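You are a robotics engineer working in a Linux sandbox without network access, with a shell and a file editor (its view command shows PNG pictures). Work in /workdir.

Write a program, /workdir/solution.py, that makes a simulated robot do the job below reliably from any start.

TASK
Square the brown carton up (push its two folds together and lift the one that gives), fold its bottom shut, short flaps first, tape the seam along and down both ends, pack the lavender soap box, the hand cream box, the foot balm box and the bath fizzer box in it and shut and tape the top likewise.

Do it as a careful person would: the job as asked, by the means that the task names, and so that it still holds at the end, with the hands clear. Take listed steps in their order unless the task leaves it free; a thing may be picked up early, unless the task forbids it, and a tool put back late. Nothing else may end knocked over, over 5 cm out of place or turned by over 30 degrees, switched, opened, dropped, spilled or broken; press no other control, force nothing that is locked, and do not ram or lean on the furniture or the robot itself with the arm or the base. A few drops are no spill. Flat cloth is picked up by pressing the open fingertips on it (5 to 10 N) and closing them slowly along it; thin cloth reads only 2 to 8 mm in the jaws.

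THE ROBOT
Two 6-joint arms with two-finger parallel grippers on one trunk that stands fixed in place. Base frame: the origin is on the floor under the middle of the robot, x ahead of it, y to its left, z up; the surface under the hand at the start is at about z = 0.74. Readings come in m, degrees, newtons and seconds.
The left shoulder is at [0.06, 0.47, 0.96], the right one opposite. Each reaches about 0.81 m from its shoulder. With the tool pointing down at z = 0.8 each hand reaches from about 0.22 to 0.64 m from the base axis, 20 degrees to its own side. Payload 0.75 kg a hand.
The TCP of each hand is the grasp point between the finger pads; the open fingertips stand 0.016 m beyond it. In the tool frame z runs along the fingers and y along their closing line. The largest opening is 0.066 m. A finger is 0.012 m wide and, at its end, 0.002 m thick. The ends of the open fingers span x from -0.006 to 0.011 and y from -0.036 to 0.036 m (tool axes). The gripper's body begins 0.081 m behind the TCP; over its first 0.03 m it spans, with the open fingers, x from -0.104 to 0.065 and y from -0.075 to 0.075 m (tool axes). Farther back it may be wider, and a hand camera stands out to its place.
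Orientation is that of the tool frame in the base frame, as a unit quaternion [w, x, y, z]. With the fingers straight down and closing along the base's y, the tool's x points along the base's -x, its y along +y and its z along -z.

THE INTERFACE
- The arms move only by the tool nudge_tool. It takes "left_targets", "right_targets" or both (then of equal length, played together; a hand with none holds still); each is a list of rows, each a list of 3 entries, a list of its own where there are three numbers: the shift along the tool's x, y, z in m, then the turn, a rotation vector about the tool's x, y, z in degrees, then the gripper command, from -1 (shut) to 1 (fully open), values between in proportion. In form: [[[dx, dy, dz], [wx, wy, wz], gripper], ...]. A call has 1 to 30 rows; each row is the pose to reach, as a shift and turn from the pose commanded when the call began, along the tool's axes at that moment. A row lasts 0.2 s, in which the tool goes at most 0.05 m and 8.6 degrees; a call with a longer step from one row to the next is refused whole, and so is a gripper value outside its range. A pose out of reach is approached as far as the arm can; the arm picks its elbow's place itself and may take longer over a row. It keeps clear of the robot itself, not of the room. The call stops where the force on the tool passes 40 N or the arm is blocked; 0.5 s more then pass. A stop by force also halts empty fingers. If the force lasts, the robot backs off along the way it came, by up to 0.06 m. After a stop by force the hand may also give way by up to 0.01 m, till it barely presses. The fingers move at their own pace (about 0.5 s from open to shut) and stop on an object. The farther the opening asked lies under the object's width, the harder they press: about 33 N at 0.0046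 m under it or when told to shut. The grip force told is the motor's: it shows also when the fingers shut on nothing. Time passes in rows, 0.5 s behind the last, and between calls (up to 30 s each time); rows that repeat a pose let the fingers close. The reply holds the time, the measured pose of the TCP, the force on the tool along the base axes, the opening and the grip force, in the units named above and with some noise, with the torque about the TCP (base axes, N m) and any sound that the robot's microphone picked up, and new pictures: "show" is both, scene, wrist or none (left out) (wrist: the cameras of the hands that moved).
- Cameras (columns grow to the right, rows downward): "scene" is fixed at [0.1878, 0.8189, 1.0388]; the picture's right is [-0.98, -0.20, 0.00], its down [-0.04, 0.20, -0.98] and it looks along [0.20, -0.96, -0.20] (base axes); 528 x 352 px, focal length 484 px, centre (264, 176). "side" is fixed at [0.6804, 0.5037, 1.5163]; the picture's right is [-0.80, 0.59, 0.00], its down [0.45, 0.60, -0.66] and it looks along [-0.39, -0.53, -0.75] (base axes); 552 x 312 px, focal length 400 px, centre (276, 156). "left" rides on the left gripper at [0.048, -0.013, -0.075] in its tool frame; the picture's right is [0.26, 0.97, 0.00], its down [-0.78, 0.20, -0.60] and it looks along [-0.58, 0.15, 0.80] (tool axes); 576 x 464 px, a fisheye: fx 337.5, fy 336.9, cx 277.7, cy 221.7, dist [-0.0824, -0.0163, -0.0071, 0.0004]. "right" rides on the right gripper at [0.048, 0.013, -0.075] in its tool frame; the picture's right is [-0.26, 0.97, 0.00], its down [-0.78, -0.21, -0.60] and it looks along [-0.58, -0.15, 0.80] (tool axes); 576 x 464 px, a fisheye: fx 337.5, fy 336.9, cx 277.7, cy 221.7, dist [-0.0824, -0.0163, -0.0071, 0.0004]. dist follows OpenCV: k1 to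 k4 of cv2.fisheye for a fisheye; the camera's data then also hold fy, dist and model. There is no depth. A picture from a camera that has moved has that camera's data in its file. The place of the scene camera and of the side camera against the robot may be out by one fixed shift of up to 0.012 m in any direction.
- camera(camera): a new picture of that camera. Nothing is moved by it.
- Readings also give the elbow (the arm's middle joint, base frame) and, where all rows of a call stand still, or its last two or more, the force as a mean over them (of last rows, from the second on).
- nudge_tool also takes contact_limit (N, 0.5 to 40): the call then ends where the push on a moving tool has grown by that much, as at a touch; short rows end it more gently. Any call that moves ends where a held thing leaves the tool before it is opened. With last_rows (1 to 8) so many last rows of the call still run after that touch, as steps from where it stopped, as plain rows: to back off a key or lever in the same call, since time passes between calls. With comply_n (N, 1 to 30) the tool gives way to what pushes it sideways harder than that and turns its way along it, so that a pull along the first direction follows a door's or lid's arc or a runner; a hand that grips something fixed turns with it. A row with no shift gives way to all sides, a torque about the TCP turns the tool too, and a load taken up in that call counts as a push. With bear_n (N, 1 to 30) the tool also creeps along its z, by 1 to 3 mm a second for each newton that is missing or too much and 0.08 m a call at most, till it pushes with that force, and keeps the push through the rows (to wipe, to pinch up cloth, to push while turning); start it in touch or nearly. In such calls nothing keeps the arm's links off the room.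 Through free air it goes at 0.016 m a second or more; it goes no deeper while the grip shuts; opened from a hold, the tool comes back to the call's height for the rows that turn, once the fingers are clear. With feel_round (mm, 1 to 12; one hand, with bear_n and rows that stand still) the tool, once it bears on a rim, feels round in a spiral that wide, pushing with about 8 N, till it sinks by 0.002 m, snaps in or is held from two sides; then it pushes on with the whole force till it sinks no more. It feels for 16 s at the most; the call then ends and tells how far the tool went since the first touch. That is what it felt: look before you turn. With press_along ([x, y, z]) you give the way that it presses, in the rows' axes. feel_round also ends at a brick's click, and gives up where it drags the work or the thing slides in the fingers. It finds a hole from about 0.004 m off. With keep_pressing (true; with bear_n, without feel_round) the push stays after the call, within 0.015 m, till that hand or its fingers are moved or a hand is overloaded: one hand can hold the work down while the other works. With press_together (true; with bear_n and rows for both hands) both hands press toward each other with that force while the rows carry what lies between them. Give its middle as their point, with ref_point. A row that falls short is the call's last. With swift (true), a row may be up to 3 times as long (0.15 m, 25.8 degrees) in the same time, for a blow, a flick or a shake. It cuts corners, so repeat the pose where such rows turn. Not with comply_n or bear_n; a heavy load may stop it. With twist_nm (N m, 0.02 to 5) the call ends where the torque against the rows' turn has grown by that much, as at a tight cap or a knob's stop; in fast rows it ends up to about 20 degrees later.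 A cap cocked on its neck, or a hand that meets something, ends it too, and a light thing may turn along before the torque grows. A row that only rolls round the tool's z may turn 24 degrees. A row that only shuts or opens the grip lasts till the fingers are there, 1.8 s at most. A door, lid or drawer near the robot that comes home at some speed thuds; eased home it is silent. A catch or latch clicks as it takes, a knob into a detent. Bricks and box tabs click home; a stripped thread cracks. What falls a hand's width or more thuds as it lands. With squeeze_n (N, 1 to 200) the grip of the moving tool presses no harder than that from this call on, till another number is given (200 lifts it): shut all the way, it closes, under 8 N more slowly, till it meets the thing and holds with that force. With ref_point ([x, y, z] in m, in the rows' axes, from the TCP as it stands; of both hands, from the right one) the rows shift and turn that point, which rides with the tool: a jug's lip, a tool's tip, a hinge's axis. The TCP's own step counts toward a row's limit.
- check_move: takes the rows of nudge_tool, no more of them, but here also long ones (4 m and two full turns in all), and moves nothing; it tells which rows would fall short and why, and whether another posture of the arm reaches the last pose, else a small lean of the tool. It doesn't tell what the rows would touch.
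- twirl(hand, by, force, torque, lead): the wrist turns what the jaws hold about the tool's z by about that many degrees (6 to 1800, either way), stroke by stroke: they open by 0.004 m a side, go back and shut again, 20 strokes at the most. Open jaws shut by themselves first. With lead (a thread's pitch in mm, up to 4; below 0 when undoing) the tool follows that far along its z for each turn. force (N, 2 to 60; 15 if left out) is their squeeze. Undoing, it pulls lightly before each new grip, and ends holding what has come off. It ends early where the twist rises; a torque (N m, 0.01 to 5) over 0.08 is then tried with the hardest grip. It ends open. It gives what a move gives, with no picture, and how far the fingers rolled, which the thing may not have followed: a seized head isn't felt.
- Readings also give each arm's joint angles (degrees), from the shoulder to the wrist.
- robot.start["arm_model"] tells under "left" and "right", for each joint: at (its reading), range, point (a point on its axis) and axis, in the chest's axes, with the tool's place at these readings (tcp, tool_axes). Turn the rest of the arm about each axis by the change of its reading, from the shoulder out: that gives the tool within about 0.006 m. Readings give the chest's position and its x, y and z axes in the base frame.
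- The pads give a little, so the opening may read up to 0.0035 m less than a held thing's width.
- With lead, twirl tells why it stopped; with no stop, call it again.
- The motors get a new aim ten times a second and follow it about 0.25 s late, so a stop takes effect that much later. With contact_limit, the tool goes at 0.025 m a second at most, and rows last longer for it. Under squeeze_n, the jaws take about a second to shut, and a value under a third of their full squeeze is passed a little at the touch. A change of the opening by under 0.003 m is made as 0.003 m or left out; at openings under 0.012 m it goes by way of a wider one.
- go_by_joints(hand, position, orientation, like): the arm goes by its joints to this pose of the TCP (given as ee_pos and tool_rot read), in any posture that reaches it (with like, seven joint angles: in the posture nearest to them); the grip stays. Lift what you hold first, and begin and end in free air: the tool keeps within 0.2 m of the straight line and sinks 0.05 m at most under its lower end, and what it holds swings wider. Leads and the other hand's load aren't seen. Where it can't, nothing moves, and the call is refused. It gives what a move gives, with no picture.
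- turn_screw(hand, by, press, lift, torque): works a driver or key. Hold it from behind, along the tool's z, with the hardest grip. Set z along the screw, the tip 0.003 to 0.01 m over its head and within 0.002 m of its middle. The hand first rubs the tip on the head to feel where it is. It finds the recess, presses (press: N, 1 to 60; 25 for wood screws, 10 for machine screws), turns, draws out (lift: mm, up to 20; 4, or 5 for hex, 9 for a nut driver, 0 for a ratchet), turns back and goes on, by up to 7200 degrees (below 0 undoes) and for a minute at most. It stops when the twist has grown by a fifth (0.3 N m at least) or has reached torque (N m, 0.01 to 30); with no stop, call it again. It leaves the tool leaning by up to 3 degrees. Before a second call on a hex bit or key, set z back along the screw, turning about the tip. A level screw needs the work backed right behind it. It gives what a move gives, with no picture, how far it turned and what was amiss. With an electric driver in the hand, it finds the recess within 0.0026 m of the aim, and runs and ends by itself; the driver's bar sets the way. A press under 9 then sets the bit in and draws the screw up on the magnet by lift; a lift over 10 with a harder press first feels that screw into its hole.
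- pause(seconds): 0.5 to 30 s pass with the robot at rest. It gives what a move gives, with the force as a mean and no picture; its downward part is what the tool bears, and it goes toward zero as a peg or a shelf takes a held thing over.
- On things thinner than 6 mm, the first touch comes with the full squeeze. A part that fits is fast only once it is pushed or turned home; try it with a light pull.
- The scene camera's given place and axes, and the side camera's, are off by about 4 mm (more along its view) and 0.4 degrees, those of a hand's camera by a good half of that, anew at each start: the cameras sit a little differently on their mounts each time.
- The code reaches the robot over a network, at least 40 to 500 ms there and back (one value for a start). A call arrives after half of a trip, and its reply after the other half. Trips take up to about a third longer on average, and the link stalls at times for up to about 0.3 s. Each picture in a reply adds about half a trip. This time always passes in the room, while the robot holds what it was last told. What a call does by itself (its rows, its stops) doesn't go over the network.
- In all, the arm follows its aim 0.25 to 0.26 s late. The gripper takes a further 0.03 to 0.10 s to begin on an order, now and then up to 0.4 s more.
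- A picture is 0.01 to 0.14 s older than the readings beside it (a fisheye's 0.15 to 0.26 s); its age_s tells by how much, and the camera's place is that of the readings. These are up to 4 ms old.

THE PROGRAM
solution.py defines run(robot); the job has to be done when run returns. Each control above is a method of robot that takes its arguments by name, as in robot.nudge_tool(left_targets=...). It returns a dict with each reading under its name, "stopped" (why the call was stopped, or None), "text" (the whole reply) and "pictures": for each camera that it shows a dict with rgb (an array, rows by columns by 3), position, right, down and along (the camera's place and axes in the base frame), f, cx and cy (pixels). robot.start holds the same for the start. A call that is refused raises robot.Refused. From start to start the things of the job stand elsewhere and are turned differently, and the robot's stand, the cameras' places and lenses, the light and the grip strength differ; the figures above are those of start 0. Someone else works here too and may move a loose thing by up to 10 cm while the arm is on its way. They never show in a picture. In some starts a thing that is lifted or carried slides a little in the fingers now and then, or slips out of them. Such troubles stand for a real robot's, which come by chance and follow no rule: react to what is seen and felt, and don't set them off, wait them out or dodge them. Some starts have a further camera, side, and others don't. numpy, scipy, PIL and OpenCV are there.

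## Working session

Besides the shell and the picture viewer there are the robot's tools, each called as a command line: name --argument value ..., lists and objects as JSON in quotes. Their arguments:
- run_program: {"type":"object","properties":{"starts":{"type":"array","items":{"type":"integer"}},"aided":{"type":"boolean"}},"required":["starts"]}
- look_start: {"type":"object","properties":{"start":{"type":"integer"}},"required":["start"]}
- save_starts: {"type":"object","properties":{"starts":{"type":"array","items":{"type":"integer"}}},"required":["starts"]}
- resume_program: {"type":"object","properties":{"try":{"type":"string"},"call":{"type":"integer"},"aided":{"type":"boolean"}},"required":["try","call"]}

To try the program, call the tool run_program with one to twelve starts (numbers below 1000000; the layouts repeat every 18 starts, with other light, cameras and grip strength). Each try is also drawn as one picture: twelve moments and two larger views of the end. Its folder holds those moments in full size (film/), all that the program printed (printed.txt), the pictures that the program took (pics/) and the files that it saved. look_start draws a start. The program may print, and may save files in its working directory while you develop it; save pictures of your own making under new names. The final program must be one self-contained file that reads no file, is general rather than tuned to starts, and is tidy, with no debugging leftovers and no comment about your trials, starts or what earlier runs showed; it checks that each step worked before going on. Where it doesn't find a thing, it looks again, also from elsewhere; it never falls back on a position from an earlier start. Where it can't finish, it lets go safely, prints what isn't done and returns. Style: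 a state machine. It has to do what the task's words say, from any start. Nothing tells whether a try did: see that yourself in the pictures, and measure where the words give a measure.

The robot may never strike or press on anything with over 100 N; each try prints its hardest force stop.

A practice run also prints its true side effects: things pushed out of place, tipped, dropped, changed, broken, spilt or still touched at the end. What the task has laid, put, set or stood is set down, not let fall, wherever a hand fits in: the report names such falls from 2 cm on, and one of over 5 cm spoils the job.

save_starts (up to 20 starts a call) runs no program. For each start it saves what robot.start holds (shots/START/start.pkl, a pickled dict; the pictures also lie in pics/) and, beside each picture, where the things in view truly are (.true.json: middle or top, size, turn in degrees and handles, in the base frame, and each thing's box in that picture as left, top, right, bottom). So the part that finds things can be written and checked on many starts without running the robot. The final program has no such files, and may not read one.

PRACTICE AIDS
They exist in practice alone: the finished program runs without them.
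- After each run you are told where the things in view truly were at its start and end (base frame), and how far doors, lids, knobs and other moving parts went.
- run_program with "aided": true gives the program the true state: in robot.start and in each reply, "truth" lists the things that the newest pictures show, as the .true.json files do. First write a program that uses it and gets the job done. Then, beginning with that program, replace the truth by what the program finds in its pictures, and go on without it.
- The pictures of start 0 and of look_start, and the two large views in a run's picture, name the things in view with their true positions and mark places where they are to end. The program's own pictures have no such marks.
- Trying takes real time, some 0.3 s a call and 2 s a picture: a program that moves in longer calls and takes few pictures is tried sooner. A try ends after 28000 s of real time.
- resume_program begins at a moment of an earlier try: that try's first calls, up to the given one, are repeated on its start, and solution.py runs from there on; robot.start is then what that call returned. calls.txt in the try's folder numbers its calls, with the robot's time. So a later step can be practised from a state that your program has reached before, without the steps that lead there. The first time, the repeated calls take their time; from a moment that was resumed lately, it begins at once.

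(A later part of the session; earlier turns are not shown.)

```bash
cd /workdir; ls src dev tmp | head -150; wc -l src/*.py
```

```text
dev:
e1.py
e10.py
e11.py
e12.py
e13.py
e14.py
e15.py
e16.py
e17.py
e18.py
e19.py
e2.py
e20.py
e21.py
e22.py
e23.py
e24.py
e25.py
e26.py
e27.py
e28.py
e29.py
e3.py
e30.py
e31.py
e32.py
e33.py
e34.py
e35.py
e36.py
e4.py
e5.py
e6.py
e7.py
e8.py
e9.py
f1.py
fake.py
gunlab.py
kin.py
lab.py
pnp.py
rig.py
sol.py
sol_old.py
vis.py

src:
10_geometry.py
20_motion.py
25_space.py
30_camera.py
40_flat.py
45_table.py
50_views.py
60_carton.py
61_touches.py
62_boxes.py
65_gun.py
80_job.py

tmp:
004_start10.pkl
004_start15.pkl
006_start1.pkl
a.png
b.png
build.sh
c1.py
c2.py
c3.py
c4.py
col.py
crop.py
cropl.sh
g1.py
g2.py
k1.py
k2.py
kp.py
lag.py
lay.py
m_left0.png
m_left1.png
m_right0.png
m_right1.png
m_scene0.png
m_scene1.png
m_side0.png
m_side1.png
mont.py
o.txt
out.sh
p1.py
plan.py
plan2.py
q.py
q2.py
scan1.py
summ.py
t1.py
t2.py
t3.py
tab.py
use.sh
  176 src/10_geometry.py
  236 src/20_motion.py
  147 src/25_space.py
  199 src/30_camera.py
   99 src/40_flat.py
   42 src/45_table.py
   93 src/50_views.py
   81 src/60_carton.py
  153 src/61_touches.py
   92 src/62_boxes.py
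   94 src/65_gun.py
   94 src/80_job.py
 1506 total
```

```bash
cd /workdir; cat src/10_geometry.py src/20_motion.py
```

```text
import re
from collections import namedtuple
from itertools import groupby, product

import cv2
import numpy as np
from scipy.ndimage import map_coordinates
from scipy.optimize import least_squares, minimize
from scipy.spatial import cKDTree
from scipy.spatial.transform import Rotation

TABLE = 0.74
HANDS = ("left", "right")
OTHER = {"left": "right", "right": "left"}


class Trouble(Exception):
    """A step did not work and cannot be put right where it stands."""


# ---------------------------------------------------------------- geometry

def vec(*values):
    return np.array(values, float)


def unit(v):
    return v / np.linalg.norm(v, axis=-1, keepdims=True)


def wrap(angle):
    return (angle + 180) % 360 - 180


def cos_sin(angle):
    return np.cos(np.radians(angle)), np.sin(np.radians(angle))


def rot_x(angle):
    c, s = cos_sin(angle)
    return np.array([[1, 0, 0], [0, c, -s], [0, s, c]])


def rot_y(angle):
    c, s = cos_sin(angle)
    return np.array([[c, 0, s], [0, 1, 0], [-s, 0, c]])


def rot_z(angle):
    c, s = cos_sin(angle)
    return np.array([[c, -s, 0], [s, c, 0], [0, 0, 1]])


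def from_rotvec(v):
    return Rotation.from_rotvec(v, degrees=True).as_matrix()


def to_rotvec(R):
    return Rotation.from_matrix(R).as_rotvec(degrees=True)


class Pose:
    """A rigid placement. pose @ pose composes, pose @ points maps points."""

    def __init__(self, p=(0, 0, 0), R=None):
        self.p = np.array(p, float)
        self.R = np.eye(3) if R is None else R

    def __matmul__(self, other):
        if isinstance(other, Pose):
            return Pose(self.p + self.R @ other.p, self.R @ other.R)
        return self.p + np.asarray(other, float) @ self.R.T

    def inv(self):
        return Pose(-self.R.T @ self.p, self.R.T)

    def shifted(self, *shift):
        return Pose(self.p + np.ravel(shift), self.R)

    def toward(self, other, t):
        return Pose(self.p + t * (other.p - self.p), self.R @ from_rotvec(t * to_rotvec(self.R.T @ other.R)))

    def gap(self, other):
        """Distance and angle to another pose."""
        return np.linalg.norm(other.p - self.p), np.linalg.norm(to_rotvec(self.R.T @ other.R))

    @property
    def yaw(self):
        return bearing(self.R[:, 0])


class Touch(Pose):
    """The tool pose that brings a point of the tool to a place in a frame, where it is to push with a force."""

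    def __init__(self, frame, point, R, at, force=(0, 0, 0)):
        pose = frame @ placed(point, R, at)
        super().__init__(pose.p, pose.R)
        self.point, self.force = np.array(point, float), frame.R @ force


def on_table(x, y, yaw):
    return Pose((x, y, TABLE), rot_z(yaw))


def moved(place, x, y, yaw):
    """A place shifted over the table and turned about itself."""
    return Pose(place.p + (x, y, 0), rot_z(yaw) @ place.R)


def bearing(v):
    return np.degrees(np.arctan2(v[1], v[0]))


def aim(heading, tilt=0.0, roll=0.0):
    """Tool axes: fingers tilted from straight down toward a heading, then rolled about themselves."""
    return rot_z(heading) @ rot_y(-tilt) @ np.diag([-1.0, 1, -1]) @ rot_z(roll)


def placed(point, R, at):
    """The tool pose that brings a point of the tool to a place."""
    return Pose(np.array(at, float) - R @ np.array(point, float), R)


# -------------------------------------------------------------- kinematics

SHOULDER = {"left": vec(0.06, 0.47, 0.96), "right": vec(0.06, -0.47, 0.96)}
JOINT_SIGN = {"left": vec(-1, 1, 1, -1, 1, -1), "right": vec(1, 1, 1, 1, 1, 1)}
JOINT_RANGE = np.array([[-175, 175], [-104, 70], [2, 178], [-175, 175], [-105, 126], [-175, 175]], float)
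UPPER_ARM, FOREARM, HAND = vec(0.06, 0, 0.3), 0.3, 0.2


def links(hand, q):
    """Elbow, wrist and tool pose at these joint angles."""
    elbow = SHOULDER[hand] + rot_z(q[0]) @ rot_y(q[1]) @ UPPER_ARM
    forearm = rot_z(q[0]) @ rot_y(q[1] + q[2])
    wrist = elbow + FOREARM * forearm[:, 2]
    R = forearm @ rot_z(q[3]) @ rot_y(q[4]) @ rot_z(q[5])
    return elbow, wrist, Pose(wrist + HAND * R[:, 2], R)


def forward(hand, q):
    return links(hand, q)[2]


def inverse(hand, pose, near=None):
    """Joint angles for a tool pose, in the posture nearest to `near`; None if out of reach."""
    w = pose.p - HAND * pose.R[:, 2] - SHOULDER[hand]
    upper, span = np.linalg.norm(UPPER_ARM), np.linalg.norm(w)
    if not 0.05 < span < upper + FOREARM - 1e-3:
        return None
    crook = np.arctan2(UPPER_ARM[0], UPPER_ARM[2])
    at_shoulder = np.arccos((upper ** 2 + span ** 2 - FOREARM ** 2) / (2 * upper * span))
    at_elbow = np.arccos((upper ** 2 + FOREARM ** 2 - span ** 2) / (2 * upper * FOREARM))
    arm = np.degrees([np.arctan2(w[1], w[0]),
                      np.arctan2(np.hypot(w[0], w[1]), w[2]) - at_shoulder - crook,
                      np.pi - at_elbow + crook])
    M = (rot_z(arm[0]) @ rot_y(arm[1] + arm[2])).T @ pose.R
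    wrist = np.degrees([np.arctan2(M[1, 2], M[0, 2]), np.arccos(np.clip(M[2, 2], -1, 1)), np.arctan2(M[2, 1], -M[2, 0])])
    if near is None:
        return np.r_[arm, wrist]
    postures = [np.r_[arm, near[3:] + wrap(x - near[3:])] for x in (wrist, wrist * (1, -1, 1) + (180, 0, 180))]
    return min(postures, key=lambda q: np.abs(q - near).sum())


def joint_margin(q):
    """Degrees left to the nearest joint stop."""
    return -99.0 if q is None else min((q - JOINT_RANGE[:, 0]).min(), (JOINT_RANGE[:, 1] - q).min())


def gravity_load(hand, q):
    """The arm's own weight as torque about the shoulder and the elbow."""
    elbow, wrist, tool = links(hand, q)
    out = vec(*cos_sin(q[0]), 0)
    masses = [(0.8, (SHOULDER[hand] + elbow) / 2), (0.7, (elbow + wrist) / 2), (0.9, wrist + 0.08 * tool.R[:, 2])]
    return (9.8 * sum(m * (c - SHOULDER[hand]) @ out for m, c in masses),
            9.8 * sum(m * (c - elbow) @ out for m, c in masses[1:]))


# ------------------------------------------------------------------ motion

ROW_TIME, ROW_SHIFT, ROW_TURN = 0.2, 0.04, 6.5
STRAIGHT_WRIST = 14
OPEN, SHUT = 0.066, 0.0
FINGERTIP = vec(0.004, 0, 0.016)
JOINT_STIFFNESS = vec(1.25, 4.0, 3.5, 0.7, 1.5, 0.5)  # N m a degree


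class Arm:
    """One arm. Poses are true ones; `errors` tells how the motors' readings differ from them."""

    def __init__(self, hand, reply):
        self.hand = hand
        self.errors = np.zeros(15)
        self.reply = reply
        self.sent = self.read_pose()
        self.opening = OPEN
        self.load = np.zeros((0, 3))
        self.trim = np.zeros(6)
        self.drift = np.zeros(6)
        self.gains = np.ones(3)
        self.lens = View(reply["pictures"][hand], self)
        self.q = self.joints()

    def read_pose(self):
        w, x, y, z = self.reply[self.hand + "_tool_rot"]
        return Pose(self.reply[self.hand + "_ee_pos"], Rotation.from_quat([x, y, z, w]).as_matrix())

    def read_joints(self):
        told = np.delete(self.reply[self.hand + "_joint angles"], 2) * JOINT_SIGN[self.hand]
        q = inverse(self.hand, self.read_pose(), told)
        return q if q is not None and np.abs(q - told).max() < 1 else told

    def joints(self):
        return self.read_joints() + self.errors[:6]

    def place(self, q):
        return forward(self.hand, q).shifted(self.errors[6:9])

    def solve(self, pose, near=None):
        return inverse(self.hand, pose.shifted(-self.errors[6:9]), near)

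    @property
    def pose(self):
        """Where the tool is."""
        return self.place(self.joints())

    @property
    def target(self):
        """Where the tool was last asked to be."""
        return self.place(self.q)

    @property
    def width(self):
        return self.reply[self.hand + "_width"]

    @property
    def force(self):
        return np.array(self.reply[self.hand + "_ft_force"])

    def slopes(self, q, point):
        """How a point of the tool moves with each joint, in m a radian."""
        return np.array([self.place(q + e) @ point - self.place(q) @ point for e in 0.01 * np.eye(6)]) / np.radians(0.01)

    def give(self, q, force, point):
        """How far the soft joints have to be overdriven to push with this force at a point of the tool."""
        return self.slopes(q, point) @ force / JOINT_STIFFNESS

    def stiffness(self, point):
        """The force it takes to displace a point of the tool, in N a metre."""
        slopes = self.slopes(self.q, point)
        return np.linalg.inv(slopes.T @ (np.radians(1 / JOINT_STIFFNESS)[:, None] * slopes))

    def pushing(self, pose):
        """The pose to ask for so that the tool pushes as a touch demands."""
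        q = self.solve(pose, self.q) if isinstance(pose, Touch) else None
        return pose if q is None else self.place(q + self.give(q, pose.force, pose.point))

    def lag(self, q):
        """How far the joints are expected to rest from their command, by weight and friction."""
        shoulder, elbow = gravity_load(self.hand, q)
        sag = vec(0, 0.09 * shoulder - 0.05, -0.07 * elbow, 0.3, 0.2, -0.1)
        friction = vec(0.05, 0.15 + 0.05 * abs(shoulder), 0.2, 0.1, 0.15, 0.1)
        return sag - friction * self.drift

    def command(self, q):
        """The pose to send so that the joints come to q."""
        self.drift = np.clip(self.drift + (q - self.q) / 0.25, -1, 1)
        self.q = q
        return forward(self.hand, q - self.errors[:6] - self.lag(q) + self.trim)

    def astray(self):
        """Whether the tool is farther from its command than soft joints can explain."""
        distance, angle = self.read_pose().gap(self.sent)
        return distance > 0.07 or angle > 14

    def halted(self, sent):
        """Take over the pose at which a call was stopped."""
        self.sent = sent
        q = inverse(self.hand, sent, self.read_joints())
        q = (self.read_joints() if q is None else q) + self.errors[:6] - self.trim
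        self.q = q + self.lag(q)


class Rig:
    """The two arms and their cameras."""

    def __init__(self, robot):
        self.robot = robot
        self.arms = {hand: Arm(hand, robot.start) for hand in HANDS}
        self.left, self.right = self.arms["left"], self.arms["right"]

    def call(self, name, **arguments):
        reply = getattr(self.robot, name)(**arguments)
        for arm in self.arms.values():
            if arm.hand + "_ee_pos" in reply:
                arm.reply = reply
        return reply

    def wait(self, seconds=0.5):
        self.call("pause", seconds=seconds)

    def look(self, hand):
        """A picture from a hand's camera, taken when the hand has come to rest."""
        self.wait()
        return View(self.call("camera", camera=hand)["pictures"][hand], self.arms[hand])

    def play(self, tracks, **options):
        """Run rows of (joints, opening) for one or both hands. Returns why it stopped, or None."""
        count = len(next(iter(tracks.values())))
        for first in range(0, count, 24):
            rows, sent = {}, {}
            for hand, track in tracks.items():
                arm, part = self.arms[hand], track[first:first + 24]
                sent[hand] = [arm.sent] + [arm.command(q) for q, _ in part]
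                steps = [arm.sent.inv() @ pose for pose in sent[hand][1:]]
                rows[hand + "_targets"] = [[s.p.tolist(), to_rotvec(s.R).tolist(), float(np.clip(2 * w / OPEN - 1, -1, 1))]
                                           for s, (_, w) in zip(steps, part)]
                arm.sent, arm.opening = sent[hand][-1], part[-1][1]
            reply = self.call("nudge_tool", **rows, **options)
            stopped = reply["stopped"]
            if not stopped and any(self.arms[hand].astray() for hand in tracks):
                stopped = "a row fell short"
            if stopped:
                for hand in tracks:
                    self.arms[hand].halted(self.stopped_at(self.arms[hand], sent[hand], reply["text"]))
                return stopped
        return None

    @staticmethod
    def stopped_at(arm, poses, text):
        """The commanded pose after a stop: the measured one, or the point on the rows' line nearest to it."""
        here = arm.read_pose()
        row = re.search(r"in row (\d+)", text)
        if "on the row's line" not in text or not row:
            return here
        poses, nearest = poses[:int(row.group(1)) + 1], []
        for a, b in zip(poses, poses[1:]):
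            step = b.p - a.p
            nearest.append(a.toward(b, np.clip((here.p - a.p) @ step / (step @ step + 1e-12), 0, 1)))
        return min(nearest, key=lambda pose: np.linalg.norm(pose.p - here.p))

    def move(self, left=None, right=None, speed=0.12, turn=30.0, hold=0, opening=None, **options):
        """Straight lines through poses (one, or a list) for one or both hands, in step with each other."""
        paths = {hand: list(map(self.arms[hand].pushing, path if isinstance(path, list) else [path]))
                 for hand, path in zip(HANDS, (left, right)) if path is not None}
        tracks = {hand: [] for hand in paths}
        last = {hand: self.arms[hand].target for hand in paths}
        for k in range(max(map(len, paths.values()))):
            goal = {hand: path[min(k, len(path) - 1)] for hand, path in paths.items()}
            distance, angle = np.max([last[hand].gap(goal[hand]) for hand in paths], axis=0)
            count = max(1, int(np.ceil(max(distance / min(speed * ROW_TIME, ROW_SHIFT * 0.8),
                                           angle / min(turn * ROW_TIME, ROW_TURN)) - 1e-3)))
            for hand, track in tracks.items():
                arm = self.arms[hand]
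                for i in range(count):
                    q = arm.solve(last[hand].toward(goal[hand], (i + 1) / count), track[-1][0] if track else arm.q)
                    if joint_margin(q - arm.errors[:6] if q is not None else None) < 0:
                        raise Trouble(f"the {hand} hand cannot reach {np.round(goal[hand].p, 3)}")
                    track.append((q, arm.opening if opening is None else opening))
            last = goal
        return self.play({hand: track + track[-1:] * hold for hand, track in tracks.items()}, **options)

    def swing(self, hand, postures, pace=1.0):
        """Go by the joints through these postures. Rows cannot be trusted near a straight wrist, so that is skipped."""
        arm, track = self.arms[hand], []
        last = arm.q
        for q in postures:
            fine = [arm.place(last + (q - last) * t) for t in np.linspace(0, 1, 9)]
            distance, angle = 8 * np.max([a.gap(b) for a, b in zip(fine, fine[1:])], axis=0)
            count = int(np.ceil(max(distance / (ROW_SHIFT * 0.8), angle / ROW_TURN, np.abs(q - last).max() / 8, 1) / pace))
            track += [last + (q - last) * (i + 1) / count for i in range(count)]
            last = q
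        for straight, part in groupby(track, lambda q: abs(q[4] - arm.errors[4]) < STRAIGHT_WRIST):
            part = list(part)
            stopped = (self.jump(hand, part[-1]) if straight or abs(arm.q[4] - arm.errors[4]) < 4
                       else self.play({hand: [(q, arm.opening) for q in part]}))
            if stopped:
                return stopped
        return None

    def grip(self, hand, opening, hold=4, **options):
        return self.play({hand: [(self.arms[hand].q, opening)] * hold}, **options)

    def settle(self, *hands, within=0.0015):
        """In free air: trim the command till the tool rests where it was asked to."""
        for _ in range(4):
            off = [self.arms[hand] for hand in hands]
            off = [arm for arm in off if np.any(np.array(arm.pose.gap(arm.target)) > (within, 0.7))]
            if not off:
                return
            for arm in off:
                arm.trim = np.clip(arm.trim + 0.8 * (arm.q - arm.joints()), -2.5, 2.5)
            self.play({arm.hand: [(arm.q, arm.opening)] * 2 for arm in off})

    def jump(self, hand, q):
        """In free air: let the robot go to a posture near by. This also makes the commanded pose known again."""
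        arm = self.arms[hand]
        start, arm.trim = arm.q, np.zeros(6)
        goal = arm.command(q)
        x, y, z, w = Rotation.from_matrix(goal.R).as_quat()
        like = np.insert((q - arm.errors[:6]) * JOINT_SIGN[hand], 2, 0)
        try:
            reply = self.call("go_by_joints", hand=hand, position=goal.p.tolist(),
                              orientation=[float(v) for v in (w, x, y, z)], like=like.tolist())
        except self.robot.Refused:
            count = 2 + int(np.abs(q - start).max() / 2)
            return self.play({hand: [(between, arm.opening) for between in np.linspace(start, q, count)]})
        arm.sent = goal
        if reply["stopped"] or np.abs(arm.joints() - q).max() > 10:
            arm.halted(arm.read_pose())
            return reply["stopped"] or "the arm took another posture"
        return None
```

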